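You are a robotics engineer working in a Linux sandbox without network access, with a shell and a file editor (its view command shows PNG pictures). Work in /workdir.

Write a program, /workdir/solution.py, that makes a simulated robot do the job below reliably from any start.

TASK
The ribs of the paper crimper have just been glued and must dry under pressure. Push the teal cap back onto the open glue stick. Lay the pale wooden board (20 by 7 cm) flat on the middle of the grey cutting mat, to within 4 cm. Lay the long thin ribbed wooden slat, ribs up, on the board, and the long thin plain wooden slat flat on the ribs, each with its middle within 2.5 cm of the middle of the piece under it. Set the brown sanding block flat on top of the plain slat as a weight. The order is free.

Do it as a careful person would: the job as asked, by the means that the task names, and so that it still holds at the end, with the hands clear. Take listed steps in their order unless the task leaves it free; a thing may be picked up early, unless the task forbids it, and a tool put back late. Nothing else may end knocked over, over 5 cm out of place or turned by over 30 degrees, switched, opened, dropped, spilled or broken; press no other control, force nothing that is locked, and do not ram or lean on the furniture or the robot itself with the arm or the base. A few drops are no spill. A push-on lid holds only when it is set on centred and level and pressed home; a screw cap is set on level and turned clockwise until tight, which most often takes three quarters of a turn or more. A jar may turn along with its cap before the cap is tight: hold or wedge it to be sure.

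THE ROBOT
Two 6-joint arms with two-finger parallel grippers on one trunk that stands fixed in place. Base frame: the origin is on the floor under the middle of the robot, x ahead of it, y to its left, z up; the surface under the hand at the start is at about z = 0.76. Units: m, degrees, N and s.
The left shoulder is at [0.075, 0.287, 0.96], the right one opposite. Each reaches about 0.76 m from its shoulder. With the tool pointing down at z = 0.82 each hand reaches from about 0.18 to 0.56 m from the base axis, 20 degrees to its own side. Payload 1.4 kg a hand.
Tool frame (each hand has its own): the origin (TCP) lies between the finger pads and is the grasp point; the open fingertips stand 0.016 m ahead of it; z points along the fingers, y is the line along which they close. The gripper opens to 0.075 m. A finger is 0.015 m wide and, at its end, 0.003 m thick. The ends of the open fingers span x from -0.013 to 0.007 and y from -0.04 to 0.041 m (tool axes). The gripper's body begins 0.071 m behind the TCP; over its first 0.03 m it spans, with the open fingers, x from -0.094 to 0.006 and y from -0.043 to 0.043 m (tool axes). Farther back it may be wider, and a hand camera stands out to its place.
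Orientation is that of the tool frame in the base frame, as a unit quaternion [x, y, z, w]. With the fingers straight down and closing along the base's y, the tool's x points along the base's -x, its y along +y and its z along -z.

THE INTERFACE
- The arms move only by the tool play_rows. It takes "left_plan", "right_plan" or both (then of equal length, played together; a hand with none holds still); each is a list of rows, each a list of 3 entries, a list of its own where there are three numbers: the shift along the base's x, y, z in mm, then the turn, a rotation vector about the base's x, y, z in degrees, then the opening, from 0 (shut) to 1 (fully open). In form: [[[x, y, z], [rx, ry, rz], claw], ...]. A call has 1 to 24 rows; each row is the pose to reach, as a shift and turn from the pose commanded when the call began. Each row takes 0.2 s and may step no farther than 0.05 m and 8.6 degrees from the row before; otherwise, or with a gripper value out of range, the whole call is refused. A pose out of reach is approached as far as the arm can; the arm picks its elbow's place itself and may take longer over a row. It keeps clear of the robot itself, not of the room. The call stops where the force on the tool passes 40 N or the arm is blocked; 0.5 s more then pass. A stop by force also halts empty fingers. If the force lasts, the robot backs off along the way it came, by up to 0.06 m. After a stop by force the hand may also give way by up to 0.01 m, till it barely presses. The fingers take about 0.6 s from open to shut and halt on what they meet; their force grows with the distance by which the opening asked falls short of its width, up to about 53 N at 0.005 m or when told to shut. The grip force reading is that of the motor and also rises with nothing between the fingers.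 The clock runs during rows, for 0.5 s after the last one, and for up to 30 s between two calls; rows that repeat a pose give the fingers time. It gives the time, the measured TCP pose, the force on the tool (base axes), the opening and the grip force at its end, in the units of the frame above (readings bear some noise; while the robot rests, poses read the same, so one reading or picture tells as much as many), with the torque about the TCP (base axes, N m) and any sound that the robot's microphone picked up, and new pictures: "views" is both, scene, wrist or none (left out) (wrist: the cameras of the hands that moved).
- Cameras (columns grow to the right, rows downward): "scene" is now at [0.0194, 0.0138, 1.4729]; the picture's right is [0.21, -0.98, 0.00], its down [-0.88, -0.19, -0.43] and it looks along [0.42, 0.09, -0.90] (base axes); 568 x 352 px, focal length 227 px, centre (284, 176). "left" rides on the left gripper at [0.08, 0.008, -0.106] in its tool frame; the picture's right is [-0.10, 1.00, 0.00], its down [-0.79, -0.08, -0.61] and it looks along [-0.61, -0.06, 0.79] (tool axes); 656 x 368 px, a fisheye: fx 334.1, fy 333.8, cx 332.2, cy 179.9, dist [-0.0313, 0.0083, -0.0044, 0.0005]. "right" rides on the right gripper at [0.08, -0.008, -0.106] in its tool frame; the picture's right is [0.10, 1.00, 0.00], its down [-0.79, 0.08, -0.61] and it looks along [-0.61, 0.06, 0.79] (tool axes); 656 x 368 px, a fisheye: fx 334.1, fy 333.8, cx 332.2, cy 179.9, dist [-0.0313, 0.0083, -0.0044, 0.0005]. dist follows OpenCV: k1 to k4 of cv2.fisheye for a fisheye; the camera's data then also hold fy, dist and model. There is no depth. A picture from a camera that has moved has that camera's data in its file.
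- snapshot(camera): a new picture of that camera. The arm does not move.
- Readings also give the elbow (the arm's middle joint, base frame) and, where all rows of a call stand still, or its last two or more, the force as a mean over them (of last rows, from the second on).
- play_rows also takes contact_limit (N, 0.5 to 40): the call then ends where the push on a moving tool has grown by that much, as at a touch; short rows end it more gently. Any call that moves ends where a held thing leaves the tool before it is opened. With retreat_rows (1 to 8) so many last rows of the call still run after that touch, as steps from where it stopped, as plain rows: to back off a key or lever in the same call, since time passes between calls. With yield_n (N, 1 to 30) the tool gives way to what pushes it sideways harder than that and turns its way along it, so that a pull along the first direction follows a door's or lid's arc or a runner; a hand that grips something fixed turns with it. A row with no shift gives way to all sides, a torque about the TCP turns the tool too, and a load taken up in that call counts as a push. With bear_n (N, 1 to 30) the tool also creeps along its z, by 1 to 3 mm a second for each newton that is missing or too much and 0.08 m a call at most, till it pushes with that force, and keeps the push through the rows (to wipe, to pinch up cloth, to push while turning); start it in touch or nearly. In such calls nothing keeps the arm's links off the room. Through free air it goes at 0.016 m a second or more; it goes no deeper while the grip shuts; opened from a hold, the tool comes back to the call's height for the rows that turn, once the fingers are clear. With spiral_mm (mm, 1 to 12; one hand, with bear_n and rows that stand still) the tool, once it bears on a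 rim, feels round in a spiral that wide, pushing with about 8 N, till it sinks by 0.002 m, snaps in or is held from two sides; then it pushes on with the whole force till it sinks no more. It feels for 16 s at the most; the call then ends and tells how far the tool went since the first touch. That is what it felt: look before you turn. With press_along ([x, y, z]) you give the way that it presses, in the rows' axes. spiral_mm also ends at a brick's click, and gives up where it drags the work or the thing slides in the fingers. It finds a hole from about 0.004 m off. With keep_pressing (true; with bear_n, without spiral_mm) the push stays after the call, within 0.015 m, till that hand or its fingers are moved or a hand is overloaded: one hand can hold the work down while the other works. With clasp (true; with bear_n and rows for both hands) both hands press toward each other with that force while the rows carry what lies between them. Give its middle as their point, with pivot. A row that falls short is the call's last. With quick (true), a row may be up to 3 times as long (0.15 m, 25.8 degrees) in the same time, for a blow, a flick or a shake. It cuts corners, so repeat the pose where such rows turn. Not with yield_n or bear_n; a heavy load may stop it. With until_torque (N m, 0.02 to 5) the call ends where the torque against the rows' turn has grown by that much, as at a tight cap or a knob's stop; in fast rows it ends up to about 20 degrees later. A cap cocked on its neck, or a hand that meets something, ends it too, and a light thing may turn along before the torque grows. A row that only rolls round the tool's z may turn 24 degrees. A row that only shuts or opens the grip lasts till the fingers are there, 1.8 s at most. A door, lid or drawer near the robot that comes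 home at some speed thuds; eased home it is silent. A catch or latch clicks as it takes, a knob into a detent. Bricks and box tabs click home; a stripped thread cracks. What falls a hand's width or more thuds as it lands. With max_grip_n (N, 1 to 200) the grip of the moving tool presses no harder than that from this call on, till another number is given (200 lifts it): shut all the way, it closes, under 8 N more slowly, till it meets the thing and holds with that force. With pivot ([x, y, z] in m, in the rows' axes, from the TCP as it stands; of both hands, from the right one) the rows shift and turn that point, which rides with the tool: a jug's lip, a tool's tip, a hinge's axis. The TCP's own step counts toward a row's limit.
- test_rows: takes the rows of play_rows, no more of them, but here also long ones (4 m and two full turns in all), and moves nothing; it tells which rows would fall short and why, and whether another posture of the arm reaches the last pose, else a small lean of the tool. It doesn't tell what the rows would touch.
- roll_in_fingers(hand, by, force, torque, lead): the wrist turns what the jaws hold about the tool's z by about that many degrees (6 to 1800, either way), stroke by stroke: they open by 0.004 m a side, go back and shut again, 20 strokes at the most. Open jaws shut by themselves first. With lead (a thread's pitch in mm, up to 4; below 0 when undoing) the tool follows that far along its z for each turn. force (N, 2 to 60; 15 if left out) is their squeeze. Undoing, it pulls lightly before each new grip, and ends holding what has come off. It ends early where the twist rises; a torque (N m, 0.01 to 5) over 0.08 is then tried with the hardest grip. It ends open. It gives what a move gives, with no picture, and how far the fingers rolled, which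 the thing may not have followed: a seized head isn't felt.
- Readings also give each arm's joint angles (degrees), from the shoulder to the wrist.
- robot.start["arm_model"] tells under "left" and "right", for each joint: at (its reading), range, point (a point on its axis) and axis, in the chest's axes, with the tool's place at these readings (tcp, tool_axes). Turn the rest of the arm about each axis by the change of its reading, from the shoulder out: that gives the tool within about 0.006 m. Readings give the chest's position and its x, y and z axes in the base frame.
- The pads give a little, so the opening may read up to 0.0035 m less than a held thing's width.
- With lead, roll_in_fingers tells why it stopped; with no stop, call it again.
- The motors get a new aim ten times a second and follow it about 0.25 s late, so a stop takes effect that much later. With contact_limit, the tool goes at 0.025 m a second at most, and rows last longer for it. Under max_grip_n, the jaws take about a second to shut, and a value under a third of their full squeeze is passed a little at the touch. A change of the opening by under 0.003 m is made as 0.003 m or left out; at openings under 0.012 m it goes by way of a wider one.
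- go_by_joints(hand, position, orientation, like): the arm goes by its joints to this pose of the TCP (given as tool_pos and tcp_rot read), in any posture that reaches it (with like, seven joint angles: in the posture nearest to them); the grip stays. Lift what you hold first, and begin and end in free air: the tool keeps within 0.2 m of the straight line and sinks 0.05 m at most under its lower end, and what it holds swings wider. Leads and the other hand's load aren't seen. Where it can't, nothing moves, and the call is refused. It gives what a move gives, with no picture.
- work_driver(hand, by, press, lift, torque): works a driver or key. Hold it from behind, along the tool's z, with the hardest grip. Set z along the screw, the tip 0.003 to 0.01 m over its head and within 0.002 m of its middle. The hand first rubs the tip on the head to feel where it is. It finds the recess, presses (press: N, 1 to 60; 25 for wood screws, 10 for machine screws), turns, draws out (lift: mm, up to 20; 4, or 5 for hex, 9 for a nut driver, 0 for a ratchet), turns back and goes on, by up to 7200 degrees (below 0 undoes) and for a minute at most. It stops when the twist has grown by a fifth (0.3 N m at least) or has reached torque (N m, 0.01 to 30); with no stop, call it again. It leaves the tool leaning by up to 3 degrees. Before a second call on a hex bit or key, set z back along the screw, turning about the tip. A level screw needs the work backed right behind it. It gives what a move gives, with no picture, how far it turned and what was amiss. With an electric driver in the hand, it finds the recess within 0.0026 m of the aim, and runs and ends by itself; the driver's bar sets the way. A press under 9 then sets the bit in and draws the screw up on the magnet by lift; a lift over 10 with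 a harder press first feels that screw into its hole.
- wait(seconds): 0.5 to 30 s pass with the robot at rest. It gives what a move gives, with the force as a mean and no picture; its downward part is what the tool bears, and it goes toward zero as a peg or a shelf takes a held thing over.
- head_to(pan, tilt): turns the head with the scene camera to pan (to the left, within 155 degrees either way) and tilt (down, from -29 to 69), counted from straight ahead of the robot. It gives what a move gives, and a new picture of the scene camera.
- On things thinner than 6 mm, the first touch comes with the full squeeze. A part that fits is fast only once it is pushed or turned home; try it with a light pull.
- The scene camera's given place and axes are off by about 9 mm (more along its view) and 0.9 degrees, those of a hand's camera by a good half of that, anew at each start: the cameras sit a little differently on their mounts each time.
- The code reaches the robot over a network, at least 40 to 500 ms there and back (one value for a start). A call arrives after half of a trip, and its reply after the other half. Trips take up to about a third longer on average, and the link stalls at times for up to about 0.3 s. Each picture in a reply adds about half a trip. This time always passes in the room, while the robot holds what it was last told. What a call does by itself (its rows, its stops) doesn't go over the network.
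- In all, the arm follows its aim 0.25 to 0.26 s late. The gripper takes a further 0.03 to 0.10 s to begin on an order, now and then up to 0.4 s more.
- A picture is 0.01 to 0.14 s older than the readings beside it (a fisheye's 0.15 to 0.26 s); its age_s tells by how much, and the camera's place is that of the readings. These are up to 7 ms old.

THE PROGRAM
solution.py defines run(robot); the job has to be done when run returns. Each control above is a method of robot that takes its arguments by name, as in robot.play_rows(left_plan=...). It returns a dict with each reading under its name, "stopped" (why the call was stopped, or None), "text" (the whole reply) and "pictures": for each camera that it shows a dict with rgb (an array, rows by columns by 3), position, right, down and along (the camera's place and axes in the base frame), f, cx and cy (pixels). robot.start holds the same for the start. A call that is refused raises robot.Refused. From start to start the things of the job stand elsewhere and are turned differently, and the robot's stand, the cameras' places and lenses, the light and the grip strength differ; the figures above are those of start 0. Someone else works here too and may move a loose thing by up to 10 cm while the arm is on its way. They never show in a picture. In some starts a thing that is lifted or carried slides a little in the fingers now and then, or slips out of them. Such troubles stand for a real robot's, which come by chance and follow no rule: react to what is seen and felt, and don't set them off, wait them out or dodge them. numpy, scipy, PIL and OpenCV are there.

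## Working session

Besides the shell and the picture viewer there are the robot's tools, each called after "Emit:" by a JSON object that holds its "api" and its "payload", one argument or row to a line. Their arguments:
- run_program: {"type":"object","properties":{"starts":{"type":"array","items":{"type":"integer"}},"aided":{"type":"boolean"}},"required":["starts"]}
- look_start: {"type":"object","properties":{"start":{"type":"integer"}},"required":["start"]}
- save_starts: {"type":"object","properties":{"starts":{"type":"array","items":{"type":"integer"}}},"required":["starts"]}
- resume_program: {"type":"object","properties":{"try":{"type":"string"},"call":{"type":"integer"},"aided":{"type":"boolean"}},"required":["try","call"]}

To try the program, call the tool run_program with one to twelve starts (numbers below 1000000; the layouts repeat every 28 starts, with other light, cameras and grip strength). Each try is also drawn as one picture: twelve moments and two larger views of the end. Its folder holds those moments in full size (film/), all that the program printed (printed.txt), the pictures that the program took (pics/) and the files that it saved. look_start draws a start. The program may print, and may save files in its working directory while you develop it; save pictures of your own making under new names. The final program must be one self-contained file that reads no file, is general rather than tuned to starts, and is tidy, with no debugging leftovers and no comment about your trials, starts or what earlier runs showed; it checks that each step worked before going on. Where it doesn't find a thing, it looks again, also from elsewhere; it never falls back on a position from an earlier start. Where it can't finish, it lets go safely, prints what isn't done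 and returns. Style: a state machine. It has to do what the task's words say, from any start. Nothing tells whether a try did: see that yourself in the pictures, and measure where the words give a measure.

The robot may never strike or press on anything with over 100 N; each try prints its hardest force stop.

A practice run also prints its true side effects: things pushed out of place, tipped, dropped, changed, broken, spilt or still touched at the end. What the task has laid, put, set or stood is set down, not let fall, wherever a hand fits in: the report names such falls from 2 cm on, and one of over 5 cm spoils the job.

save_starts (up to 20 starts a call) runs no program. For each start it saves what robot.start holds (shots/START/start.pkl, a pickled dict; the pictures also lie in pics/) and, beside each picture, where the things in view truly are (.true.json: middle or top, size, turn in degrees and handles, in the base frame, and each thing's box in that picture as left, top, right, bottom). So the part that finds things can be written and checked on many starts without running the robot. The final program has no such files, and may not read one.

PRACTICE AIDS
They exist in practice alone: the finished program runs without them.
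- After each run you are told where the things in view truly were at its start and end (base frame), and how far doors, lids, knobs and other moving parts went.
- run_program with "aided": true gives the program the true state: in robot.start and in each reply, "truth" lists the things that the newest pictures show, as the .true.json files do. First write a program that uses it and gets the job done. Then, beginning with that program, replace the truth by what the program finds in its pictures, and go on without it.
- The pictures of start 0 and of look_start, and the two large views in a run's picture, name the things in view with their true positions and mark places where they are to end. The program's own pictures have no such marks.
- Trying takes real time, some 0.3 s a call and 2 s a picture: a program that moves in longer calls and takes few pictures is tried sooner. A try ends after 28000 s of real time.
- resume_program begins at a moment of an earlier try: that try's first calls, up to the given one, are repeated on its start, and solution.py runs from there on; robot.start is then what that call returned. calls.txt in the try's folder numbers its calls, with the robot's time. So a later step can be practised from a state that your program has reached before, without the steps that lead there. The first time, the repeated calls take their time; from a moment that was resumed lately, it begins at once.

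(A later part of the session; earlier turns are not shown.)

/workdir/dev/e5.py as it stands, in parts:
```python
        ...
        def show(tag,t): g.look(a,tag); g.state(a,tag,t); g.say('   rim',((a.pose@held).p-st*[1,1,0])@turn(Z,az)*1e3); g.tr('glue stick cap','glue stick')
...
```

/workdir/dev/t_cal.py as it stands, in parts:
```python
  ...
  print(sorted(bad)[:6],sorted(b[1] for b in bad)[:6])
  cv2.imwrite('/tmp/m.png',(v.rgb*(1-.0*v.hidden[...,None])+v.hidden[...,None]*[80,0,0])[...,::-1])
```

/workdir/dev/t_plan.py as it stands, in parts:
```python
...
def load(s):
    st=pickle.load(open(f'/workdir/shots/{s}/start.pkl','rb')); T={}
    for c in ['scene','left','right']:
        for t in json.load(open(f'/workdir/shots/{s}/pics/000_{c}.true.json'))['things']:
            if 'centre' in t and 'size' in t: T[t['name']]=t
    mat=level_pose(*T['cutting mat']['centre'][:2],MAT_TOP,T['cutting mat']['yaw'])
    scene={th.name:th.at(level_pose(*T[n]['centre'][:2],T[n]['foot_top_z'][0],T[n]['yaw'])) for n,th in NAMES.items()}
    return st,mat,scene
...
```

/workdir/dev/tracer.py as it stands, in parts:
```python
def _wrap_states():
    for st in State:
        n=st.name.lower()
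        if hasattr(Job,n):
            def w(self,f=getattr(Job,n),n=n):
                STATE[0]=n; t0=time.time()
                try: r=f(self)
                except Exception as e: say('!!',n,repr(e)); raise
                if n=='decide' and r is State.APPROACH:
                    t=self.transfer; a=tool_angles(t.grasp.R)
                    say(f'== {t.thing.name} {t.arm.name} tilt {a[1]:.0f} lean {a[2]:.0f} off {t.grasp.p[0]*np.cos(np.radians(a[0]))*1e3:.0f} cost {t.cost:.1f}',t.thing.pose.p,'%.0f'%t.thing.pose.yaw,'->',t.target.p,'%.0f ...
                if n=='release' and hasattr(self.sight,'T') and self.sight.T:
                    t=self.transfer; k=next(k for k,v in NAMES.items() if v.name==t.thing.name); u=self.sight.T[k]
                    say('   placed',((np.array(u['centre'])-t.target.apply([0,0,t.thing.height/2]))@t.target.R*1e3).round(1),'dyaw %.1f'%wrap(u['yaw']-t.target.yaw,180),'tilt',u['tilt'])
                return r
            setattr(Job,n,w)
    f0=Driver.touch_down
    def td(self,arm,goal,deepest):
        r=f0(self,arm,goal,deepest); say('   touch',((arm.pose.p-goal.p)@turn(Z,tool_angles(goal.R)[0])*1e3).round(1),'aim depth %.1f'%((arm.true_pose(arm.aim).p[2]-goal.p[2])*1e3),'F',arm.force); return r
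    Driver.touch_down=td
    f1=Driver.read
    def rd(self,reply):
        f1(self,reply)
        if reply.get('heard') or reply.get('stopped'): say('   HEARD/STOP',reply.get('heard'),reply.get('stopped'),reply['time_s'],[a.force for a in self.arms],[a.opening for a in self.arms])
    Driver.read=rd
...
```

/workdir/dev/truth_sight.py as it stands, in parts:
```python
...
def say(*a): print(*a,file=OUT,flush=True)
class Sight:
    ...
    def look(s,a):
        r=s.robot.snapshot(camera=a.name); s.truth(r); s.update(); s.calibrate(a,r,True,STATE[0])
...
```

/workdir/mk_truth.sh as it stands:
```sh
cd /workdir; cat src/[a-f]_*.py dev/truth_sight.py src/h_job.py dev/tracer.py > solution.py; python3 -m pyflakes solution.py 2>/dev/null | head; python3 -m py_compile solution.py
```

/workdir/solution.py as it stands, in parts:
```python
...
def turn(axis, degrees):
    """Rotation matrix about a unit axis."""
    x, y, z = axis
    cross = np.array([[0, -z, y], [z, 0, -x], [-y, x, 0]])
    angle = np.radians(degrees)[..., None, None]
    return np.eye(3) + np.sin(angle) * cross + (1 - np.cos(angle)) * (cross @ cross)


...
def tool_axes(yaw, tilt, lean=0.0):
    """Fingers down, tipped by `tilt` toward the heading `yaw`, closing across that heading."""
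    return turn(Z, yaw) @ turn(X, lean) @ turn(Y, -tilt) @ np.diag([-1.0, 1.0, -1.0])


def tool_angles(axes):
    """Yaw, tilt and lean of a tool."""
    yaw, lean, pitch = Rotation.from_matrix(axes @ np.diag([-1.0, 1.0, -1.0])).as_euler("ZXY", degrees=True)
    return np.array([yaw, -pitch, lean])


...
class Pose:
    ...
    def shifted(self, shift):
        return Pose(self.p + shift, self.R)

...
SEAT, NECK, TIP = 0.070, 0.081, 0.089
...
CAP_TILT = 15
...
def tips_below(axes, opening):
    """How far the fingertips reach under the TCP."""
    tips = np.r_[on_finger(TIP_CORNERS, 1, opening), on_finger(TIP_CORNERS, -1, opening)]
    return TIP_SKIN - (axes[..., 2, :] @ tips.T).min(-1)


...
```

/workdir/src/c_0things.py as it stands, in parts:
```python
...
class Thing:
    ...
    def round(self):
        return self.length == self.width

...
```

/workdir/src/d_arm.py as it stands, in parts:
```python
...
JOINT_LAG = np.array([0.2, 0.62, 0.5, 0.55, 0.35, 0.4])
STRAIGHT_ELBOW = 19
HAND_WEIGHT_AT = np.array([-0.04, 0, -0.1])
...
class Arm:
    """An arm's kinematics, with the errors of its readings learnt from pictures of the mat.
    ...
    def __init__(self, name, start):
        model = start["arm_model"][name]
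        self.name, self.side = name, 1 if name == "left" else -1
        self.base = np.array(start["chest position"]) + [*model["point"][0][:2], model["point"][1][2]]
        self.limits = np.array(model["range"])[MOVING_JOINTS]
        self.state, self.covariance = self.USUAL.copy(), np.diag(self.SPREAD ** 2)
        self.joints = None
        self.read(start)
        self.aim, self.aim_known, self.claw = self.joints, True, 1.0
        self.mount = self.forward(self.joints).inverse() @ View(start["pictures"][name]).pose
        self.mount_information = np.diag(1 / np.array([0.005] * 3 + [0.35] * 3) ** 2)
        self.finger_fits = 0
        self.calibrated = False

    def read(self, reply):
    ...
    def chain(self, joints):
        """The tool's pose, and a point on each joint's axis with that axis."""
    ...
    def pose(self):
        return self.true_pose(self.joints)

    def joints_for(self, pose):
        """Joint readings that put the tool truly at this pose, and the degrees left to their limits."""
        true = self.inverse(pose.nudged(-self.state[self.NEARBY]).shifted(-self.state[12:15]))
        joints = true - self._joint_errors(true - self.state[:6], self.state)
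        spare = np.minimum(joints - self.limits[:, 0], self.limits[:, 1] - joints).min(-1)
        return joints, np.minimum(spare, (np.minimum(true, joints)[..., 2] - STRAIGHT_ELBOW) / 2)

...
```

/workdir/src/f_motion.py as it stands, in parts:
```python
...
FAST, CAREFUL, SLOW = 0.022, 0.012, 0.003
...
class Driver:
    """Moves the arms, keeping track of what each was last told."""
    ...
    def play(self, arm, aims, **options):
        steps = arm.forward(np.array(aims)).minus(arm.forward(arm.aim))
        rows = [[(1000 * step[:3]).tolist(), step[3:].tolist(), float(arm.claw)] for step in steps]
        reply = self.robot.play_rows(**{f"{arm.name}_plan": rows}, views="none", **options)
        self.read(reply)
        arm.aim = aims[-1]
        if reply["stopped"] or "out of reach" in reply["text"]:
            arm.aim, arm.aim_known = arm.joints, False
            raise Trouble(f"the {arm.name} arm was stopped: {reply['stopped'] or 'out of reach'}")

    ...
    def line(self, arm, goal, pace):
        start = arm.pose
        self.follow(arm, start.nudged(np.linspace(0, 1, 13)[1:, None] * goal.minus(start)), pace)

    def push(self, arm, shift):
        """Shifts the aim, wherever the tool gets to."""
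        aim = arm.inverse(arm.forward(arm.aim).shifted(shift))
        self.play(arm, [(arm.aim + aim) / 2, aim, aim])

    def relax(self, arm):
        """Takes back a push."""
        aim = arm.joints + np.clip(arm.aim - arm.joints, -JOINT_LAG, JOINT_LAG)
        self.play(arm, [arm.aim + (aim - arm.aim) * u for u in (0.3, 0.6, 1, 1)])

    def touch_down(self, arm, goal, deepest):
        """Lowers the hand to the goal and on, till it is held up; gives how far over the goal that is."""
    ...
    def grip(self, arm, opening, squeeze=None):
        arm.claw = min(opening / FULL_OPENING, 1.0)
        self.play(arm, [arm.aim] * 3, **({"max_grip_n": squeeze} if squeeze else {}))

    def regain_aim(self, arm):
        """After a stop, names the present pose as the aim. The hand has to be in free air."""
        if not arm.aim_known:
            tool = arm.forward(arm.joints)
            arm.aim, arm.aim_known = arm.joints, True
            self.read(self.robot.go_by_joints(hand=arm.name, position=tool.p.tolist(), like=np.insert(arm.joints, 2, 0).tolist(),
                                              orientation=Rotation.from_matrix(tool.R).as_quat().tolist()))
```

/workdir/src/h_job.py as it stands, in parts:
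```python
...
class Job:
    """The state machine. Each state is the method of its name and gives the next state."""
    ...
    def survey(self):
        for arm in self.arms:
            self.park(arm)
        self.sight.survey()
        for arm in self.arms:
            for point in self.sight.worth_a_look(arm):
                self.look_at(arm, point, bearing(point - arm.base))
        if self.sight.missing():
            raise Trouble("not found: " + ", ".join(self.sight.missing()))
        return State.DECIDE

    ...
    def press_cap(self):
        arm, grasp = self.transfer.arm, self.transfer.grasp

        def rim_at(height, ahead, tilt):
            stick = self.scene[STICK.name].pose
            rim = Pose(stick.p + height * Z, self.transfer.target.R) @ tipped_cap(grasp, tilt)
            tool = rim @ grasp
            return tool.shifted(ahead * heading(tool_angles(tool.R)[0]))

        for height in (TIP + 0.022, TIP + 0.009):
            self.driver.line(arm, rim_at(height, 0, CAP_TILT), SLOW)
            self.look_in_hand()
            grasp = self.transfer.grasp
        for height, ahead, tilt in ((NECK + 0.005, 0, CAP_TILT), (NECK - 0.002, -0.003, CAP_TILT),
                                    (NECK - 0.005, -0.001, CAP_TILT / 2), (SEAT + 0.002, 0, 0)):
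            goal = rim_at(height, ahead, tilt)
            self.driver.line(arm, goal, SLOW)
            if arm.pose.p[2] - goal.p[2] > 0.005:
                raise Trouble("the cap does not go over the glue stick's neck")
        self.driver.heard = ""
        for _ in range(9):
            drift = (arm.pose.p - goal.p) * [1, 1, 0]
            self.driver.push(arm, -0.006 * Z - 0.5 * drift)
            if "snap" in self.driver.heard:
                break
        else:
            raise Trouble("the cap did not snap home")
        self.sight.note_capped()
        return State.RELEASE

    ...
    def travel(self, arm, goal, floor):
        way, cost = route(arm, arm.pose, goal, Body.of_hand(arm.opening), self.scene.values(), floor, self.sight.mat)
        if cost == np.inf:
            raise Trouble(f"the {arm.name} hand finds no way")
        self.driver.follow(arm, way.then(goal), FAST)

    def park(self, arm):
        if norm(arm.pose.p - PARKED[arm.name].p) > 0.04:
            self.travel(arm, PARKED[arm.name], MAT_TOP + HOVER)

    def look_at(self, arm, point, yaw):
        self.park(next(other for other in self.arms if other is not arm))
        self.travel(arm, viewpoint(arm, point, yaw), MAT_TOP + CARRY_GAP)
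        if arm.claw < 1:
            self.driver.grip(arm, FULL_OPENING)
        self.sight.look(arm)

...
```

```bash
cd /workdir; cat runs/010_start3/out.txt | tr -s ' ' | cut -c1-150; cat > /tmp/k.py <<'EOF'
exec(open('/workdir/dev/t_plan.py').read().split("if __name__")[0])
st,_,_=load(3); a=Arm('right',st)
rec=pickle.load(open('/workdir/runs/010_start3/rec.pkl','rb')); D=[];T=[]
for aim,q,f,m,mf in rec:
    tool,pts,ax=a.chain(q); tau=(np.cross(ax,tool.p-pts)@np.array(f)+ax@np.array(m)); D.append(np.radians(aim-q)); T.append(-tau)
D,T=np.array(D),np.array(T)
for k in range(6):
    c=np.polyfit(D[:,k],T[:,k],1); print(k,c,np.std(T[:,k]-np.polyval(c,D[:,k])))
EOF
python3 /tmp/k.py
```

```text
 look 0 l start 478 / 381 jump [ 1.1 -2.5 5.3 -0.9 -4.7 0.3]
 look 1 r start 479 / 425 jump [ 0.7 4. 2.5 -0.5 -3. -2. ]
 look 2 r 430 / 335 jump [-0.5 -0.5 0.5 0. 0.1 0.1]
 look 3 r 407 / 297 jump [ 1.6 -1.5 -0.4 -0. 0.1 0.1]
[ 0.13 2.3 0.71 -2.26 0.11 -0.29] [-2.7 -2.5 8.4] [-0.537 0.107 -0.486]
[ 0.14 3.47 1.05 -3.78 0.11 -0.29] [-5. -4.7 12.2] [-0.439 0.107 -0.985]
[ 0.11 4.69 1.32 -5.31 -0. -0.3 ] [-5.9 -4.2 16.8] [-0.44 0.013 -1.475]
[-0.1 4.63 1.34 -6.21 0.06 -0.66] [-6.2 -3.2 16.5] [ 1.153 -0.764 -1.656]
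[ 0.49 4.16 2.47 -5.58 0.07 0.18] [ 0.4 -1.4 16.1] [-0.894 0.686 -1.125]
[ 0.19 4.78 1.15 -4.97 0.05 -0.12] [-6.1 -6. 15.6] [ 0.291 -0.031 -1.44 ]
[ 0.63 4.74 1.18 -5.84 0.13 0.42] [-4.8 -6.8 17.5] [-0.381 1.031 -1.495]
[-0.25 4.27 2.17 -5.37 -0.11 -0.76] [-1.8 -0.6 17.4] [ 0.944 -1.309 -1.413]
[ 0.16 4.75 1.18 -5.07 0.1 -0.01] [-5.7 -4.9 17.2] [-0.138 0.023 -1.529]
 look 4 r 545 / 443 jump [-1.9 1.5 0.3 0.1 -0. 0.1]
 look 5 r 407 / 331 jump [ 0.6 -0.1 -0. 0.1 -0.1 0.1]
[ 0.1 2.72 1.03 0.49 -0.22 -0.14] [-2.6 -2.4 7.2] [11.865 7.222 10.417]
[ 0.01 3.57 0.95 1.52 -0.36 -0.09] [-2.2 -1.7 10.6] [17.043 11.382 9.531]
[ 0.13 4.19 1.31 2.33 -0.42 -0. ] [-4.1 -3. 9.7] [24.113 14.626 8.814]
[-0.17 4.27 0.85 3.16 -0.67 -0.05] [-6.3 -3.1 9.5] [29.434 16.702 8.85 ]
[ 0.27 3.4 1.9 4.72 -0.52 0.59] [2.9 2.5 8.4] [27.373 18.892 8.982]
[ 0.07 3.97 0.99 4.44 -0.76 0.26] [-5. -2.6 9.1] [28.879 17.194 8.948]
[ 0.42 4.1 1. 3.7 -0.42 0.79] [-4.4 -4.5 10.2] [28.291 19.724 8.992]
[-0.36 3.22 2.43 3.86 -0.85 -0.04] [1. 2.6 8.7] [29.957 16.686 8.842]
[ 0.16 3.87 1.1 4.59 -0.61 0.43] [-4.9 -3.6 8.6] [29.856 17.19 8.84 ]
 look 6 r 357 / 237 jump [-0.2 0.5 -0.5 -0. 0. -0.1]
 look 7 r 442 / 354 jump [ 0.5 -1. -0.9 -0.1 0.1 -0. ]
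[ 0.1 3.24 0.54 -3.19 -0.12 -0.06] [-4.3 -3.3 14.1] [-1.648 -1.293 -0.572]
[-0.19 4.98 0.94 -5.31 -0.71 0.22] [-8.4 -6.3 24.6] [-1.278 -1.146 -1.116]
[-0.07 6.24 1.25 -7.37 -0.56 0.95] [-9.9 -6.3 30.6] [-1.96 -2.601 -4.827]
0 [83.063 -0.091] 0.2341301101346994
1 [61.583  0.528] 0.7696064653607083
2 [102.026  -0.739] 0.5547980902044433
3 [ 9.483 -0.364] 0.6301925130690725
4 [ 6.536 -0.04 ] 0.12613281952409292
5 [8.631 0.042] 0.05010903558923666
```

```bash
cd /workdir; cat >> /tmp/k.py <<'EOF'
for d,t,r in zip(D,T,rec): print(np.degrees(d).round(1)[1:4],t.round(2)[1:4],(t/d).round(0)[1:4],r[3],r[1].round(0)[1:4])
EOF
python3 /tmp/k.py | tail -21
```

```text
[ 2.3  0.7 -2.3] [ 2.84  0.6  -0.76] [71. 49. 19.] [0.02, -0.02, -0.01] [44. 90. 33.]
[ 3.5  1.1 -3.8] [ 3.88  0.34 -1.44] [64. 19. 22.] [0.06, -0.04, -0.01] [44. 90. 33.]
[ 4.7  1.3 -5.3] [ 5.64  1.18 -1.55] [69. 51. 17.] [0.03, 0.02, -0.05] [44. 90. 33.]
[ 4.6  1.3 -6.2] [ 5.59  1.23 -1.53] [69. 52. 14.] [-0.04, -0.03, -0.05] [45. 88. 34.]
[ 4.2  2.5 -5.6] [ 6.39  3.34 -0.09] [88. 77.  1.] [-0.09, 0.16, 0.04] [44. 91. 32.]
[ 4.8  1.1 -5. ] [ 4.93  0.45 -1.85] [59. 22. 21.] [0.0, -0.01, -0.03] [44. 90. 32.]
[ 4.7  1.2 -5.8] [ 5.82  1.07 -1.76] [70. 52. 17.] [0.1, 0.06, 0.08] [45. 89. 34.]
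[ 4.3  2.2 -5.4] [ 6.72  3.19 -0.35] [90. 84.  4.] [-0.16, 0.08, -0.09] [44. 90. 32.]
[ 4.8  1.2 -5.1] [ 5.78  1.2  -1.58] [70. 58. 18.] [0.0, -0.03, 0.01] [44. 90. 32.]
[2.7 1.  0.5] [ 3.09  1.02 -0.25] [ 65.  57. -28.] [-0.08, 0.08, -0.02] [52. 77. 19.]
[3.6 1.  1.5] [5.08 2.41 0.31] [ 82. 145.  12.] [-0.13, 0.05, 0.0] [52. 77. 16.]
[4.2 1.3 2.3] [ 4.3   1.44 -0.19] [59. 63. -5.] [-0.09, 0.05, -0.01] [53. 77. 14.]
[4.3 0.8 3.2] [ 3.93  0.82 -0.58] [ 53.  56. -11.] [-0.17, -0.02, -0.11] [54. 75. 14.]
[3.4 1.9 4.7] [5.19 4.03 1.71] [ 87. 121.  21.] [-0.08, 0.03, 0.03] [53. 78. 11.]
[4.  1.  4.4] [ 4.01  1.2  -0.22] [58. 70. -3.] [-0.07, -0.03, 0.02] [53. 77. 12.]
[4.1 1.  3.7] [ 4.48  1.35 -0.29] [63. 77. -5.] [-0.09, 0.0, 0.0] [54. 76. 14.]
[3.2 2.4 3.9] [5.13 3.65 1.43] [91. 86. 21.] [-0.18, -0.07, -0.07] [53. 77. 12.]
[3.9 1.1 4.6] [ 3.7   0.92 -0.32] [55. 48. -4.] [-0.09, -0.1, -0.01] [53. 77. 12.]
[ 3.2  0.5 -3.2] [ 3.38  0.66 -0.71] [60. 70. 13.] [0.06, 0.1, -0.06] [ 22. 130.   9.]
[ 5.   0.9 -5.3] [ 5.78  0.77 -1.4 ] [67. 47. 15.] [0.18, 0.13, 0.0] [ 22. 130.   9.]
[ 6.2  1.2 -7.4] [ 7.42  1.44 -1.42] [68. 66. 11.] [0.26, 0.11, 0.01] [ 23. 130.   9.]
```

```bash
cd /workdir; python3 - <<'EOF'
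s=open('/workdir/src/f_motion.py').read()
a=s.index("    def regain_aim")
s=s[:a].rstrip()+"\n\n\n"
s=s.replace("arm.aim, arm.aim_known = arm.joints, False","arm.aim = arm.joints")
s=s.replace('''    def relax(self''','''    def press(self, arm, pose, more):
        """Presses straight down by some newtons more, and keeps the tool over the pose."""
        tool, points, axes = arm.chain(arm.joints)
        give = np.degrees(np.cross(axes, tool.p - points) @ (-more * Z) / JOINT_STIFFNESS)
        drift = arm.joints - arm.joints_for(pose.shifted((arm.pose.p[2] - pose.p[2]) * Z))[0]
        aim = arm.aim + give - 0.6 * drift
        self.play(arm, [(arm.aim + aim) / 2, aim, aim])

    def relax(self''')
open('/workdir/src/f_motion.py','w').write(s)
s=open('/workdir/src/d_arm.py').read()
s=s.replace("self.aim, self.aim_known, self.claw = self.joints, True, 1.0","self.aim, self.claw = self.joints, 1.0")
s=s.replace("STRAIGHT_ELBOW = 19","JOINT_STIFFNESS = np.array([80, 80, 80, 12, 10, 10])\nSTRAIGHT_ELBOW = 19")
open('/workdir/src/d_arm.py','w').write(s)
s=open('/workdir/src/h_job.py').read()
s=s.replace('''        for arm in self.arms:
            if not arm.aim_known:
                self.driver.line(arm, arm.pose.shifted(0.02 * Z), CAREFUL)
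                self.driver.regain_aim(arm)
''','')
s=s.replace('''(NECK - 0.005, -0.001, CAP_TILT / 2), (SEAT + 0.002, 0, 0)):''','''(NECK - 0.005, -0.001, CAP_TILT / 2), (SEAT + 0.004, 0, 0)):''')
s=s.replace('''        for _ in range(9):
            drift = (arm.pose.p - goal.p) * [1, 1, 0]
            self.driver.push(arm, -0.006 * Z - 0.5 * drift)
''','''        self.driver.touch_down(arm, rim_at(SEAT + 0.002, 0, 0), 0.008)
        for _ in range(9):
            self.driver.press(arm, goal, 2.5)
''')
open('/workdir/src/h_job.py','w').write(s)
s=open('/workdir/dev/tracer.py').read()
s=s.replace("    f1=Driver.read\n","""    f2=Driver.press
    def pr(self,arm,pose,more):
        f2(self,arm,pose,more); say('   press',((arm.pose.p-pose.p)@turn(Z,tool_angles(pose.R)[0])*1e3).round(1),(arm.aim-arm.joints).round(1)[1:4],'F',arm.force)
    Driver.press=pr
    f1=Driver.read
""")
open('/workdir/dev/tracer.py','w').write(s)
EOF
cat > dev/e6.py <<'EOF'

def run(robot):
    j=Job(robot); d=j.driver; L,R=j.arms
    j.park(L); a=R; p=(.53,.0)
    j.look_at(a,np.array([*p,.762]),25); d.grip(a,.02)
    for tilt in (38,42,46,50,54):
        ax=tool_axes(25,tilt); t=Pose(np.array([*p,.762+tips_below(ax,.02)]),ax)
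        j.travel(a,t.shifted(.04*Z),.78) if tilt==38 else d.line(a,t.shifted(.04*Z),CAREFUL)
        j.sight.look(a); d.line(a,t.shifted(.02*Z),SLOW)
        say('tilt',tilt,'over',d.touch_down(a,t,.01)*1e3,'now',tool_angles(a.pose.R),a.force); d.relax(a); d.line(a,t.shifted(.04*Z),CAREFUL)
EOF
cat src/[a-f]_*.py dev/truth_sight.py src/h_job.py dev/e6.py > solution.py
```

```text
(no output)
```

Emit:
{"api": "run_program", "payload": {
  "starts": [2],
  "aided": true
}}

```text
start 2: the program ran to its end; ended at 63 s after 34 calls; force stops 0; side effects: none; picture: runs/011_start2/film.png
truly, at the start (base frame, m): glue stick middle [0.283, -0.107, 0.806], turned 60.0 degrees; scrap board middle [0.457, -0.165, 0.768], turned 50.0 degrees; cutting mat top [0.482, -0.017, 0.762], turned -45.0 degrees; three-rib crimper slat middle [0.583, -0.164, 0.762], turned 45.0 degrees; spare slat middle [0.32, 0.089, 0.762], turned 45.0 degrees; sanding block middle [0.477, 0.091, 0.777], turned -21.0 degrees; glue stick cap middle [0.297, -0.057, 0.774], turned -45.0 degrees; cutting mat middle [0.482, -0.017, 0.761], turned -45.0 degrees
truly, at the end (base frame, m): glue stick middle [0.283, -0.107, 0.806], turned 60.0 degrees; scrap board middle [0.457, -0.165, 0.768], turned 50.0 degrees; cutting mat top [0.482, -0.017, 0.762], turned -45.0 degrees; three-rib crimper slat middle [0.583, -0.164, 0.762], turned 45.0 degrees; spare slat middle [0.32, 0.089, 0.762], turned 45.0 degrees; sanding block middle [0.478, 0.091, 0.777], turned -21.0 degrees; cutting mat middle [0.482, -0.017, 0.761], turned -45.0 degrees; glue stick cap middle [0.297, -0.056, 0.774], turned -45.0 degrees; spring clamp middle [0.842, 0.234, 0.773], turned -131.0 degrees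; spring clamp arm middle [0.863, 0.211, 0.773], turned to -0.0 degrees (shut 0.0, open 36.0); spring clamp middle [0.909, 0.132, 0.773], turned -133.0 degrees; spring clamp arm middle [0.929, 0.108, 0.773], turned to -0.0 degrees (shut 0.0, open 36.0); ballpoint pen middle [0.665, -0.406, 0.768], turned -144.0 degrees
truly, parts that move: spring clamp arm turns from 0 (shut) to 36 (open) degrees: -0 at the start, -0 to -0 on the way, -0 at the end; spring clamp arm turns from 0 (shut) to 36 (open) degrees: -0 at the start, -0 to -0 on the way, -0 at the end
```

```bash
cd /workdir; grep tilt runs/011_start2/out.txt; sh mk_truth.sh
```

```text
tilt 38 over -0.21174659425038378 now [24.987 38.747 -0.141] [-3.9 -2.9  1.8]
tilt 42 over -0.5291944203159593 now [25.177 42.197 -0.047] [-1.4 -0.3  2.6]
tilt 46 over -0.6341640159223116 now [24.86  46.406  0.122] [-0.2  0.3  1.9]
tilt 50 over -0.5400479031001382 now [24.645 50.257  0.048] [-3.6 -2.7  3.3]
tilt 54 over 0.6434547067557528 now [24.789 54.581  0.302] [-2.4 -1.5  2. ]
```

Emit:
{"api": "run_program", "payload": {
  "starts": [0,3,8,14,21,25],
  "aided": true
}}

```text
start 0: the program ran to its end; ended at 293 s after 141 calls; force stops 0; side effects: none; picture: runs/012_start0/film.png
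truly, at the start (base frame, m): glue stick middle [0.377, -0.049, 0.806], turned -26.0 degrees; scrap board middle [0.427, -0.136, 0.768], turned -153.0 degrees; cutting mat top [0.446, 0.019, 0.762], turned -45.0 degrees; three-rib crimper slat middle [0.612, -0.062, 0.762], turned 45.0 degrees; spare slat middle [0.359, 0.261, 0.762], turned 45.0 degrees; sanding block middle [0.443, 0.122, 0.777], turned 43.0 degrees; glue stick cap middle [0.262, -0.021, 0.774], turned -45.0 degrees; cutting mat middle [0.446, 0.019, 0.761], turned -45.0 degrees
truly, at the end (base frame, m): glue stick middle [0.377, -0.049, 0.806], turned -26.0 degrees; scrap board middle [0.455, 0.006, 0.768], turned 170.0 degrees; three-rib crimper slat middle [0.458, 0.006, 0.776], turned -10.0 degrees; spare slat middle [0.458, 0.005, 0.78], turned -10.0 degrees; sanding block middle [0.457, 0.006, 0.797], turned -10.0 degrees; glue stick cap middle [0.377, -0.049, 0.844], turned 2.0 degrees; pen button middle [0.576, -0.41, 0.767], slid to -0.0 (shut 0.0, open 0.005); finished prop bag middle [0.601, 0.53, 0.783]
truly, parts that move: pen button slides from 0 (shut) to 5 (open) mm: -0 at the start, -0 to -0 on the way, -0 at the end; spring clamp arm turns from 0 (shut) to 36 (open) degrees: -0 at the start, -0 to -0 on the way, -0 at the end; spring clamp arm turns from 0 (shut) to 36 (open) degrees: -0 at the start, -0 to -0 on the way, -0 at the end; spring clamp arm turns from 0 (shut) to 36 (open) degrees: -0 at the start, -0 to -0 on the way, -0 at the end
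Done: the cap is on, and the board, both slats and the block are stacked on the mat.

start 3: the program ran to its end; ended at 342 s after 163 calls; force stops 0; side effects: none; picture: runs/012_start3/film.png
truly, at the start (base frame, m): glue stick middle [0.513, 0.105, 0.806], turned -107.0 degrees; scrap board middle [0.488, -0.066, 0.768], turned 58.0 degrees; cutting mat top [0.517, 0.019, 0.762], turned -45.0 degrees; three-rib crimper slat middle [0.616, -0.278, 0.762], turned 45.0 degrees; spare slat middle [0.379, 0.205, 0.762], turned 45.0 degrees; sanding block middle [0.598, 0.209, 0.777], turned 81.0 degrees; glue stick cap middle [0.332, -0.021, 0.774], turned -45.0 degrees; cutting mat middle [0.517, 0.019, 0.761], turned -45.0 degrees
truly, at the end (base frame, m): glue stick middle [0.514, 0.104, 0.806], turned -107.0 degrees; scrap board middle [0.508, 0.014, 0.768], turned -11.0 degrees; three-rib crimper slat middle [0.507, 0.012, 0.776], turned -11.0 degrees; spare slat middle [0.51, 0.011, 0.78], turned -11.0 degrees; sanding block middle [0.508, 0.011, 0.797], turned 169.0 degrees
truly, parts that move: pen button slides from 0 (shut) to 5 (open) mm: -0 at the start, -0 to -0 on the way, -0 at the end; spring clamp arm turns from 0 (shut) to 36 (open) degrees: -0 at the start, -0 to -0 on the way, -0 at the end; spring clamp arm turns from 0 (shut) to 36 (open) degrees: -0 at the start, -0 to -0 on the way, -0 at the end; spring clamp arm turns from 0 (shut) to 36 (open) degrees: -0 at the start, -0 to -0 on the way, -0 at the end
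Done: the cap is on, and the board, both slats and the block are stacked on the mat.

start 8: the program ran to its end; ended at 411 s after 193 calls; force stops 0; side effects: none; picture: runs/012_start8/film.png
truly, at the start (base frame, m): glue stick middle [0.503, -0.003, 0.806], turned -44.0 degrees; scrap board middle [0.475, -0.114, 0.768], turned 154.0 degrees; cutting mat top [0.517, 0.019, 0.762], turned -45.0 degrees; three-rib crimper slat middle [0.68, -0.186, 0.762], turned 45.0 degrees; spare slat middle [0.312, 0.093, 0.762], turned 45.0 degrees; sanding block middle [0.574, 0.085, 0.777], turned -177.0 degrees; glue stick cap middle [0.332, -0.021, 0.774], turned -45.0 degrees; cutting mat middle [0.517, 0.019, 0.761], turned -45.0 degrees
truly, at the end (base frame, m): glue stick middle [0.499, -0.037, 0.806], turned -44.0 degrees; scrap board middle [0.518, 0.044, 0.768], turned 171.0 degrees; cutting mat top [0.517, 0.019, 0.762], turned -45.0 degrees; three-rib crimper slat middle [0.519, 0.043, 0.776], turned -10.0 degrees; spare slat middle [0.52, 0.042, 0.78], turned -10.0 degrees; sanding block middle [0.521, 0.042, 0.797], turned 170.0 degrees; glue stick cap middle [0.499, -0.037, 0.844], turned -46.0 degrees
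truly, parts that move: pen button slides from 0 (shut) to 5 (open) mm: -0 at the start, -0 to -0 on the way, -0 at the end; spring clamp arm turns from 0 (shut) to 36 (open) degrees: -0 at the start, -0 to -0 on the way, -0 at the end; spring clamp arm turns from 0 (shut) to 36 (open) degrees: -0 at the start, -0 to -0 on the way, -0 at the end; spring clamp arm turns from 0 (shut) to 36 (open) degrees: -0 at the start, -0 to -0 on the way, -0 at the end
Done: the cap is on, and the board, both slats and the block are stacked on the mat.

start 14: the program ran to its end; ended at 366 s after 159 calls; force stops 0; side effects: none; picture: runs/012_start14/film.png
truly, at the start (base frame, m): glue stick middle [0.415, 0.029, 0.806], turned -59.0 degrees; scrap board middle [0.494, -0.153, 0.768], turned -112.0 degrees; cutting mat top [0.517, 0.019, 0.762], turned -45.0 degrees; three-rib crimper slat middle [0.772, -0.161, 0.762], turned 45.0 degrees; spare slat middle [0.43, 0.228, 0.762], turned 45.0 degrees; sanding block middle [0.602, 0.157, 0.777], turned 83.0 degrees; glue stick cap middle [0.332, -0.021, 0.774], turned -45.0 degrees; cutting mat middle [0.517, 0.019, 0.761], turned -45.0 degrees
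truly, at the end (base frame, m): glue stick middle [0.416, 0.029, 0.806], turned -59.0 degrees; scrap board middle [0.517, 0.003, 0.768], turned -160.0 degrees; three-rib crimper slat middle [0.519, 0.006, 0.776], turned 20.0 degrees; spare slat middle [0.517, 0.006, 0.78], turned 20.0 degrees; sanding block middle [0.518, 0.005, 0.797], turned -160.0 degrees; glue stick cap middle [0.416, 0.029, 0.844], turned -105.0 degrees
truly, parts that move: pen button slides from 0 (shut) to 5 (open) mm: -0 at the start, -0 to -0 on the way, -0 at the end; spring clamp arm turns from 0 (shut) to 36 (open) degrees: -0 at the start, -0 to -0 on the way, -0 at the end; spring clamp arm turns from 0 (shut) to 36 (open) degrees: -0 at the start, -0 to -0 on the way, -0 at the end; spring clamp arm turns from 0 (shut) to 36 (open) degrees: -0 at the start, -0 to -0 on the way, -0 at the end
Done: the cap is on, and the board, both slats and the block are stacked on the mat.

start 21: the program ran to its end; ended at 753 s after 254 calls; force stops 0; side effects: none; picture: runs/012_start21/film.png
truly, at the start (base frame, m): glue stick middle [0.49, 0.066, 0.806], turned -94.0 degrees; scrap board middle [0.458, -0.156, 0.768], turned -2.0 degrees; cutting mat top [0.517, 0.019, 0.762], turned -45.0 degrees; three-rib crimper slat middle [0.73, -0.042, 0.762], turned 45.0 degrees; spare slat middle [0.373, 0.265, 0.762], turned 45.0 degrees; sanding block middle [0.588, 0.063, 0.777], turned -138.0 degrees; glue stick cap middle [0.332, -0.021, 0.774], turned -45.0 degrees; cutting mat middle [0.517, 0.019, 0.761], turned -45.0 degrees
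truly, at the end (base frame, m): glue stick middle [0.49, 0.065, 0.806], turned -94.0 degrees; scrap board middle [0.526, 0.009, 0.768], turned 71.0 degrees; cutting mat top [0.517, 0.018, 0.762], turned -45.0 degrees; three-rib crimper slat middle [0.525, 0.009, 0.776], turned 71.0 degrees; spare slat middle [0.351, 0.321, 0.762], turned 45.0 degrees; sanding block middle [0.401, 0.034, 0.777], turned -135.0 degrees; glue stick cap middle [0.49, 0.065, 0.844], turned -50.0 degrees; cutting mat middle [0.517, 0.018, 0.761], turned -45.0 degrees; ballpoint pen middle [0.7, -0.371, 0.768], turned -144.0 degrees; pen button middle [0.647, -0.41, 0.767], slid to -0.0 (shut 0.0, open 0.005)
truly, parts that move: pen button slides from 0 (shut) to 5 (open) mm: -0 at the start, -0 to -0 on the way, -0 at the end; spring clamp arm turns from 0 (shut) to 36 (open) degrees: -0 at the start, -0 to -0 on the way, -0 at the end; spring clamp arm turns from 0 (shut) to 36 (open) degrees: -0 at the start, -0 to -0 on the way, -0 at the end
DECIDE: there is no way to build the stack
DECIDE: there is no way to build the stack
DECIDE: there is no way to build the stack
DECIDE: there is no way to build the stack
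DECIDE: there is no way to build the stack
DECIDE: there is no way to build the stack
DECIDE: there is no way to build the stack
DECIDE: there is no way to build the stack
DECIDE: there is no way to build the stack
DECIDE: there is no way to build the stack
DECIDE: there is no way to build the stack
DECIDE: there is no way to build the stack
DECIDE: there is no way to build the stack
DECIDE: there is no way to build the stack
DECIDE: there is no way to build the stack
Not done: the plain slat is not in its place; the sanding block is not in its place

start 25: the program ran to its end; ended at 314 s after 158 calls; force stops 0; side effects: none; picture: runs/012_start25/film.png
truly, at the start (base frame, m): glue stick middle [0.48, -0.098, 0.806], turned -66.0 degrees; scrap board middle [0.384, -0.218, 0.768], turned 87.0 degrees; cutting mat top [0.482, -0.087, 0.762], turned -45.0 degrees; three-rib crimper slat middle [0.664, -0.231, 0.762], turned 45.0 degrees; spare slat middle [0.401, 0.127, 0.762], turned 45.0 degrees; sanding block middle [0.527, 0.127, 0.777], turned 57.0 degrees; glue stick cap middle [0.297, -0.127, 0.774], turned -45.0 degrees; cutting mat middle [0.482, -0.087, 0.761], turned -45.0 degrees
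truly, at the end (base frame, m): glue stick middle [0.456, -0.126, 0.806], turned -67.0 degrees; scrap board middle [0.482, -0.063, 0.768], turned -40.0 degrees; cutting mat top [0.482, -0.087, 0.762], turned -45.0 degrees; three-rib crimper slat middle [0.482, -0.063, 0.776], turned -40.0 degrees; spare slat middle [0.483, -0.065, 0.78], turned -40.0 degrees; sanding block middle [0.483, -0.066, 0.797], turned -41.0 degrees; glue stick cap middle [0.456, -0.126, 0.844], turned -15.0 degrees; cutting mat middle [0.482, -0.087, 0.761], turned -45.0 degrees
truly, parts that move: pen button slides from 0 (shut) to 5 (open) mm: -0 at the start, -0 to -0 on the way, -0 at the end; spring clamp arm turns from 0 (shut) to 36 (open) degrees: -0 at the start, -0 to -0 on the way, -0 at the end; spring clamp arm turns from 0 (shut) to 36 (open) degrees: -0 at the start, -0 to -0 on the way, -0 at the end; spring clamp arm turns from 0 (shut) to 36 (open) degrees: -0 at the start, -0 to -0 on the way, -0 at the end
Done: the cap is on, and the board, both slats and the block are stacked on the mat.
```

```bash
cd /workdir; for s in 0 3 8 14 21 25; do echo "#### $s"; grep -v ' look \|in hand\|no way to build\|touch' runs/012_start$s/out.txt | sed 's/\[array.*//' | tr -s ' ' | cut -c1-130; done; grep -h 'in hand' runs/012*/out.txt | tr -s ' ' | awk '{print}' | python3 -c "
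import sys,re
for l in sys.stdin:
    v=[float(x) for x in re.findall(r'-?\d+\.?\d*',l)]
    if max(map(abs,v[:3]))>2.8 or (v[4]>2 and v[4]<12): print(l.strip())"
```

```text
#### 0
== cap left tilt 14 lean 0 off -2 cost 0.1 [ 0.262 -0.021 0.762] -45 -> [ 0.377 -0.049 0.832] 0 4s
 press [ 0.3 0.6 -4.1] [ 1.6 0.5 -0.5] F [-0.5 -1. 4.4]
 press [ 0.2 1.1 -4.9] [ 2.1 1.2 -0.4] F [-2.5 2. 6.4]
 press [ 0.3 0.6 -5.4] [ 2.7 1.9 -0.2] F [-2. 2.3 8.3]
 HEARD/STOP snap None 93.9 
 press [-0.8 0.5 -7. ] [3.6 2. 0.3] F [-0.2 0.2 10.8]
 placed [ 0. 0. -0.] dyaw 2.0 tilt 0
== board right tilt 20 lean 0 off 12 cost 0.3 [ 0.427 -0.136 0.762] -153 -> [0.456 0.009 0.762] 170 4s
 placed [0.3 3.2 0. ] dyaw 0.0 tilt 0
== ribbed slat right tilt 20 lean 0 off -78 cost 2.7 [ 0.612 -0.062 0.76 ] 45 -> [0.455 0.006 0.774] -10 2s
 placed [ 3. 0.5 -0.5] dyaw 0.0 tilt 0
== plain slat left tilt 14 lean 0 off -3 cost 0.0 [0.359 0.261 0.76 ] 45 -> [0.458 0.006 0.779] -10 3s
 placed [ 0.2 -1. -0.5] dyaw 0.0 tilt 0
== sanding block left tilt 14 lean 0 off -3 cost 0.0 [0.443 0.122 0.762] 43 -> [0.458 0.006 0.782] -10 1s
 placed [-1.2 0.2 0. ] dyaw 0.0 tilt 0
#### 3
== cap left tilt 20 lean 0 off -4 cost 0.3 [ 0.332 -0.021 0.762] -45 -> [0.513 0.105 0.832] -45 8s
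 press [ 1.3 -0.6 -3.7] [ 1.6 1.4 -0.4] F [-0.4 -0.7 5.5]
 HEARD/STOP snap None 91.7 
 press [ 0.2 -0.2 -5. ] [2.4 1.8 0.1] F [-2.8 1.2 7.4]
 placed [ 1.4 -0. -0. ] dyaw 0.0 tilt 0
== board right tilt 20 lean 0 off -4 cost 0.3 [ 0.488 -0.066 0.762] 58 -> [0.507 0.009 0.762] -10 12s
 placed [0.9 0.1 0. ] dyaw 0.0 tilt 0
== ribbed slat right tilt 20 lean 0 off -34 cost 0.4 [ 0.616 -0.278 0.76 ] 45 -> [0.508 0.009 0.774] -10 2s
 placed [-1.5 2.8 -0.5] dyaw -1.0 tilt 0
== plain slat left tilt 20 lean 0 off -19 cost 0.2 [0.379 0.205 0.76 ] 45 -> [0.507 0.012 0.779] -11 4s
 placed [ 3.1 -0.4 -0.5] dyaw 0.0 tilt 0
== sanding block left tilt 14 lean 13 off -3 cost 4.5 [0.598 0.209 0.762] 81 -> [0.589 0.22 0.762] 135 2s
 placed [-1.9 -0.7 0. ] dyaw 0.0 tilt 0
== sanding block left tilt 30 lean 0 off -6 cost 1.4 [0.591 0.219 0.762] 135 -> [0.51 0.011 0.782] 169 1s
 placed [2. 0.6 0. ] dyaw 0.0 tilt 0
#### 8
== cap left tilt 20 lean 0 off -4 cost 0.3 [ 0.332 -0.021 0.762] -45 -> [ 0.503 -0.003 0.832] -45 4s
 press [ 1.8 -0.4 -3.8] [ 1.8 -0.1 1.3] F [ 3. -1.8 4.7]
 press [ 1. -0.5 -4.6] [2.8 0.1 2.4] F [-3.4 2.1 4.3]
 press [ 0.9 0.2 -5.3] [3.5 0.8 3. ] F [-4.6 3.5 6.3]
 HEARD/STOP snap None 98.1 
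 press [ 0.4 -0.8 -6.9] [3.9 2. 3.1] F [-3.8 2.7 8.8]
 placed [ 0. 0. -0.] dyaw 0.0 tilt 0
== glue stick right tilt 20 lean 0 off -0 cost 0.2 [ 0.503 -0.003 0.762] -44 -> [ 0.497 -0.039 0.762] -44 7s
 placed [ 0.1 3.4 -3. ] dyaw 0.0 tilt 0
== sanding block left tilt 20 lean 0 off -4 cost 2.4 [0.574 0.085 0.762] -177 -> [0.568 0.156 0.762] 180 3s
 placed [-0.1 -0.8 0. ] dyaw 1.0 tilt 0
== board left tilt 40 lean 0 off -56 cost 3.2 [ 0.475 -0.114 0.762] 154 -> [0.517 0.045 0.762] 170 5s
 placed [-0.8 -1.2 0. ] dyaw 0.0 tilt 0
== ribbed slat right tilt 30 lean 0 off -65 cost 1.4 [ 0.68 -0.186 0.76 ] 45 -> [0.518 0.046 0.774] -10 2s
 placed [ 1.5 -2.8 -0.5] dyaw 0.0 tilt 0
== plain slat left tilt 14 lean 0 off -18 cost 0.2 [0.312 0.093 0.76 ] 45 -> [0.519 0.043 0.779] -10 5s
 placed [ 1.2 -0.8 -0.5] dyaw 0.0 tilt 0
== sanding block left tilt 14 lean 0 off -3 cost 1.6 [0.568 0.157 0.762] -179 -> [0.52 0.042 0.782] 170 1s
 placed [-1. 0.3 0. ] dyaw 0.0 tilt 0
#### 14
== cap right tilt 14 lean 0 off -3 cost 0.1 [ 0.332 -0.021 0.762] -45 -> [0.415 0.029 0.832] -105 3s
 press [ 0.7 1. -3.9] [2. 0.8 0. ] F [2. 1.6 7.1]
 press [ 0.6 -0.4 -4.6] [2.8 1.1 0.5] F [0.6 0.1 8. ]
 press [ 0.4 -0. -5.3] [3.5 1.6 0.9] F [ 0.8 0.5 10.4]
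 HEARD/STOP snap None 95.5 
 press [ 0. 0.4 -6.5] [4. 2.4 0.8] F [-2.7 -2.2 10.7]
 placed [-0.3 1. -0. ] dyaw 0.0 tilt 0
== board right tilt 20 lean 0 off -4 cost 0.5 [ 0.494 -0.153 0.762] -112 -> [0.517 0.005 0.762] -160 10s
 placed [0.7 1.9 0. ] dyaw 0.0 tilt 0
== ribbed slat right tilt 40 lean 0 off -140 cost 4.7 [ 0.772 -0.161 0.76 ] 45 -> [0.517 0.003 0.774] 20 2s
 placed [ 2.2 0.3 -0.5] dyaw 0.0 tilt 0
== plain slat left tilt 25 lean 0 off -5 cost 0.6 [0.43 0.228 0.76 ] 45 -> [0.519 0.004 0.779] 20 2s
 placed [-1.2 2.6 -0.5] dyaw 0.0 tilt 0
== sanding block left tilt 14 lean 13 off -3 cost 3.8 [0.602 0.157 0.762] 83 -> [0.547 0.177 0.762] 90 2s
 placed [-1.4 -0.3 0. ] dyaw -1.0 tilt 0
== sanding block left tilt 25 lean 0 off -5 cost 0.7 [0.547 0.176 0.762] 89 -> [0.517 0.006 0.782] -160 1s
 placed [-0.6 0.9 0. ] dyaw 0.0 tilt 0
#### 21
== cap left tilt 20 lean 0 off -4 cost 0.2 [ 0.332 -0.021 0.762] -45 -> [0.49 0.066 0.832] -45 7s
 press [ 1.5 0.6 -3.1] [1.5 0.5 0.4] F [-7. 4.1 2.5]
 press [ 1.3 0.4 -3.1] [2.3 1.1 0.8] F [-1.9 1.4 5.7]
 press [ 1. -0.5 -3.5] [3.3 1.3 1.6] F [ 0. -0.2 8.1]
 HEARD/STOP snap None 98.6 
 press [-0. 0.6 -4.4] [4.2 1.4 2.2] F [0. 0.2 9.9]
 placed [ 0.7 -0.7 -0. ] dyaw -5.0 tilt 0
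== sanding block right tilt 40 lean 13 off -7 cost 9.7 [0.588 0.063 0.762] -138 -> [0.398 0.029 0.762] -135 16s
 placed [-5.6 -1.6 0. ] dyaw 0.0 tilt 0
== board right tilt 30 lean 0 off -22 cost 0.9 [ 0.458 -0.156 0.762] -3 -> [0.527 0.009 0.762] 70 1s
 placed [-0.4 0.8 0. ] dyaw 1.0 tilt 0
== ribbed slat right tilt 40 lean 0 off -111 cost 3.5 [ 0.73 -0.042 0.76 ] 45 -> [0.526 0.009 0.774] 71 1s
 placed [-0.3 0.9 -0.5] dyaw 0.0 tilt 0
== plain slat right tilt 30 lean 0 off -65 cost 1.3 [0.373 0.265 0.76 ] 45 -> [0.525 0.009 0.779] 71 2s
#### 25
== cap right tilt 14 lean 0 off -2 cost 0.1 [ 0.297 -0.127 0.762] -45 -> [ 0.48 -0.098 0.832] -15 6s
 press [ 0.7 -0.5 -3.9] [1.6 0.7 0. ] F [-2. -1.6 4.9]
 press [ 0.5 -0.3 -4.4] [2.3 1.2 0.4] F [-2.3 -1.2 7.2]
 HEARD/STOP snap None 76.8 
 press [ 0.2 0.2 -5.6] [3. 1.6 0.7] F [-3.9 -1.9 7.6]
 placed [ 0. 0. -0.] dyaw 0.0 tilt 0
== glue stick right tilt 14 lean 0 off -0 cost 0.0 [ 0.48 -0.098 0.762] -66 -> [ 0.456 -0.126 0.762] -66 6s
 placed [-0.4 -0.1 -3. ] dyaw -1.0 tilt 0
== board right tilt 30 lean 0 off -38 cost 1.5 [ 0.384 -0.218 0.762] 87 -> [ 0.482 -0.061 0.762] -40 2s
 placed [ 0.5 -2.2 0. ] dyaw 0.0 tilt 0
== ribbed slat right tilt 25 lean 0 off -64 cost 1.0 [ 0.664 -0.231 0.76 ] 45 -> [ 0.481 -0.063 0.774] -40 2s
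 placed [ 0.8 0.6 -0.5] dyaw 0.0 tilt 0
== plain slat left tilt 20 lean 0 off -49 cost 0.4 [0.401 0.127 0.76 ] 45 -> [ 0.482 -0.063 0.779] -40 4s
 placed [ 2.1 -0.9 -0.5] dyaw 0.0 tilt 0
== sanding block left tilt 30 lean 0 off -26 cost 2.7 [0.527 0.127 0.762] 57 -> [ 0.483 -0.065 0.782] -40 1s
 placed [ 0.6 -1.3 0. ] dyaw -1.0 tilt 0
in hand board true-believed [-10.2 -8.7 19.5] dyaw 0.1 tilt 3 op 0.059
in hand ribbed slat true-believed [ 3.1 -0.6 -2.1] dyaw 0.2 tilt 1 op 0.0181
in hand ribbed slat true-believed [ 3.1 -0.4 -1. ] dyaw 0.2 tilt 0 op 0.0181
in hand plain slat true-believed [-3. 5. -5.] dyaw 0.2 tilt 2 op 0.0183
in hand sanding block true-believed [ 0.8 -3.3 -1.5] dyaw 0.8 tilt 1 op 0.0615
in hand sanding block true-believed [-1.1 0.9 -0.3] dyaw -1.5 tilt 10 op 0.0616
in hand sanding block true-believed [ 0.1 -0.2 -0.3] dyaw -1.2 tilt 10 op 0.0616
```

```bash
cd /workdir; cat > dev/show.py <<'EOF'
import sys,pickle,cv2,numpy as np
# show.py cols scale crop(x0,y0,x1,y1|-) run:idx,idx ...
cols=int(sys.argv[1]); sc=float(sys.argv[2]); ims=[]
for spec in sys.argv[4:]:
  run,idx=spec.split(':'); L=pickle.load(open(f'/workdir/runs/{run}/log.pkl','rb'))
  for k in idx.split(','):
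    e=L[int(k)]; im=cv2.imdecode(np.frombuffer(e['pic']['rgb'],np.uint8),1)
    big=np.zeros((368,656,3),np.uint8); big[:im.shape[0],:im.shape[1]]=im; im=big
    if sys.argv[3]!='-': x0,y0,x1,y1=map(int,sys.argv[3].split(',')); im=im[y0:y1,x0:x1]
    im=cv2.resize(im,None,fx=sc,fy=sc,interpolation=cv2.INTER_CUBIC if sc>1 else cv2.INTER_AREA); cv2.putText(im,f'{run[9:]}:{k} {e["tag"]}',(4,14),0,.5,(255,0,0),1); ims.append(im)
while len(ims)%cols: ims.append(ims[0]*0)
cv2.imwrite('/tmp/m.png',np.vstack([np.hstack(ims[i:i+cols]) for i in range(0,len(ims),cols)])[...,::-1])
EOF
grep -n 'look\|==' runs/012_start14/out.txt | cut -d' ' -f1-8 | tr -s ' ' | sed 's/^[0-9]*: *//' | cut -c1-22 | tr '\n' ';'; python3 dev/show.py 3 1 - 012_start14:3,4,5,13,14,15,20,21,22,23,24,26
```

```text
look 0 l start 429;look 1 r start 459;look 3 l survey 514;look 4 r survey 446;== cap right tilt 14 l;look 5 r approach 502;look 6 r approach 326;look 7 r carry 297;look 8 r carry 391;look 9 r press_cap 381;look 10 r press_cap 38;look 11 r release 414;look 12 r release 466;== board right tilt 20;look 13 r approach 384;look 14 r approach 461;look 15 r carry 270;look 16 r carry 220;look 17 r set_down 223;look 18 r release 337;look 19 r release 423;== ribbed slat right t;look 20 r approach 363;look 21 r approach 150;look 22 r carry 144;look 23 r carry 467;look 24 r set_down 479;look 25 r release 445;look 26 r release 439;== plain slat left til;look 27 l approach 344;look 28 l approach 188;look 29 l carry 176;look 30 l carry 179;look 31 l set_down 255;look 32 l release 86;look 33 l release 123;== sanding block left ;look 34 l approach 380;look 35 l approach 256;look 36 l carry 228;look 37 l carry 195;look 38 l set_down 194;look 39 l release 264;look 40 l release 377;== sanding block left ;look 41 l approach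 380;look 42 l approach 379;look 43 l carry 249;look 44 l carry 60;look 45 l set_down 120;look 46 l release 324;look 47 l release 397;
```

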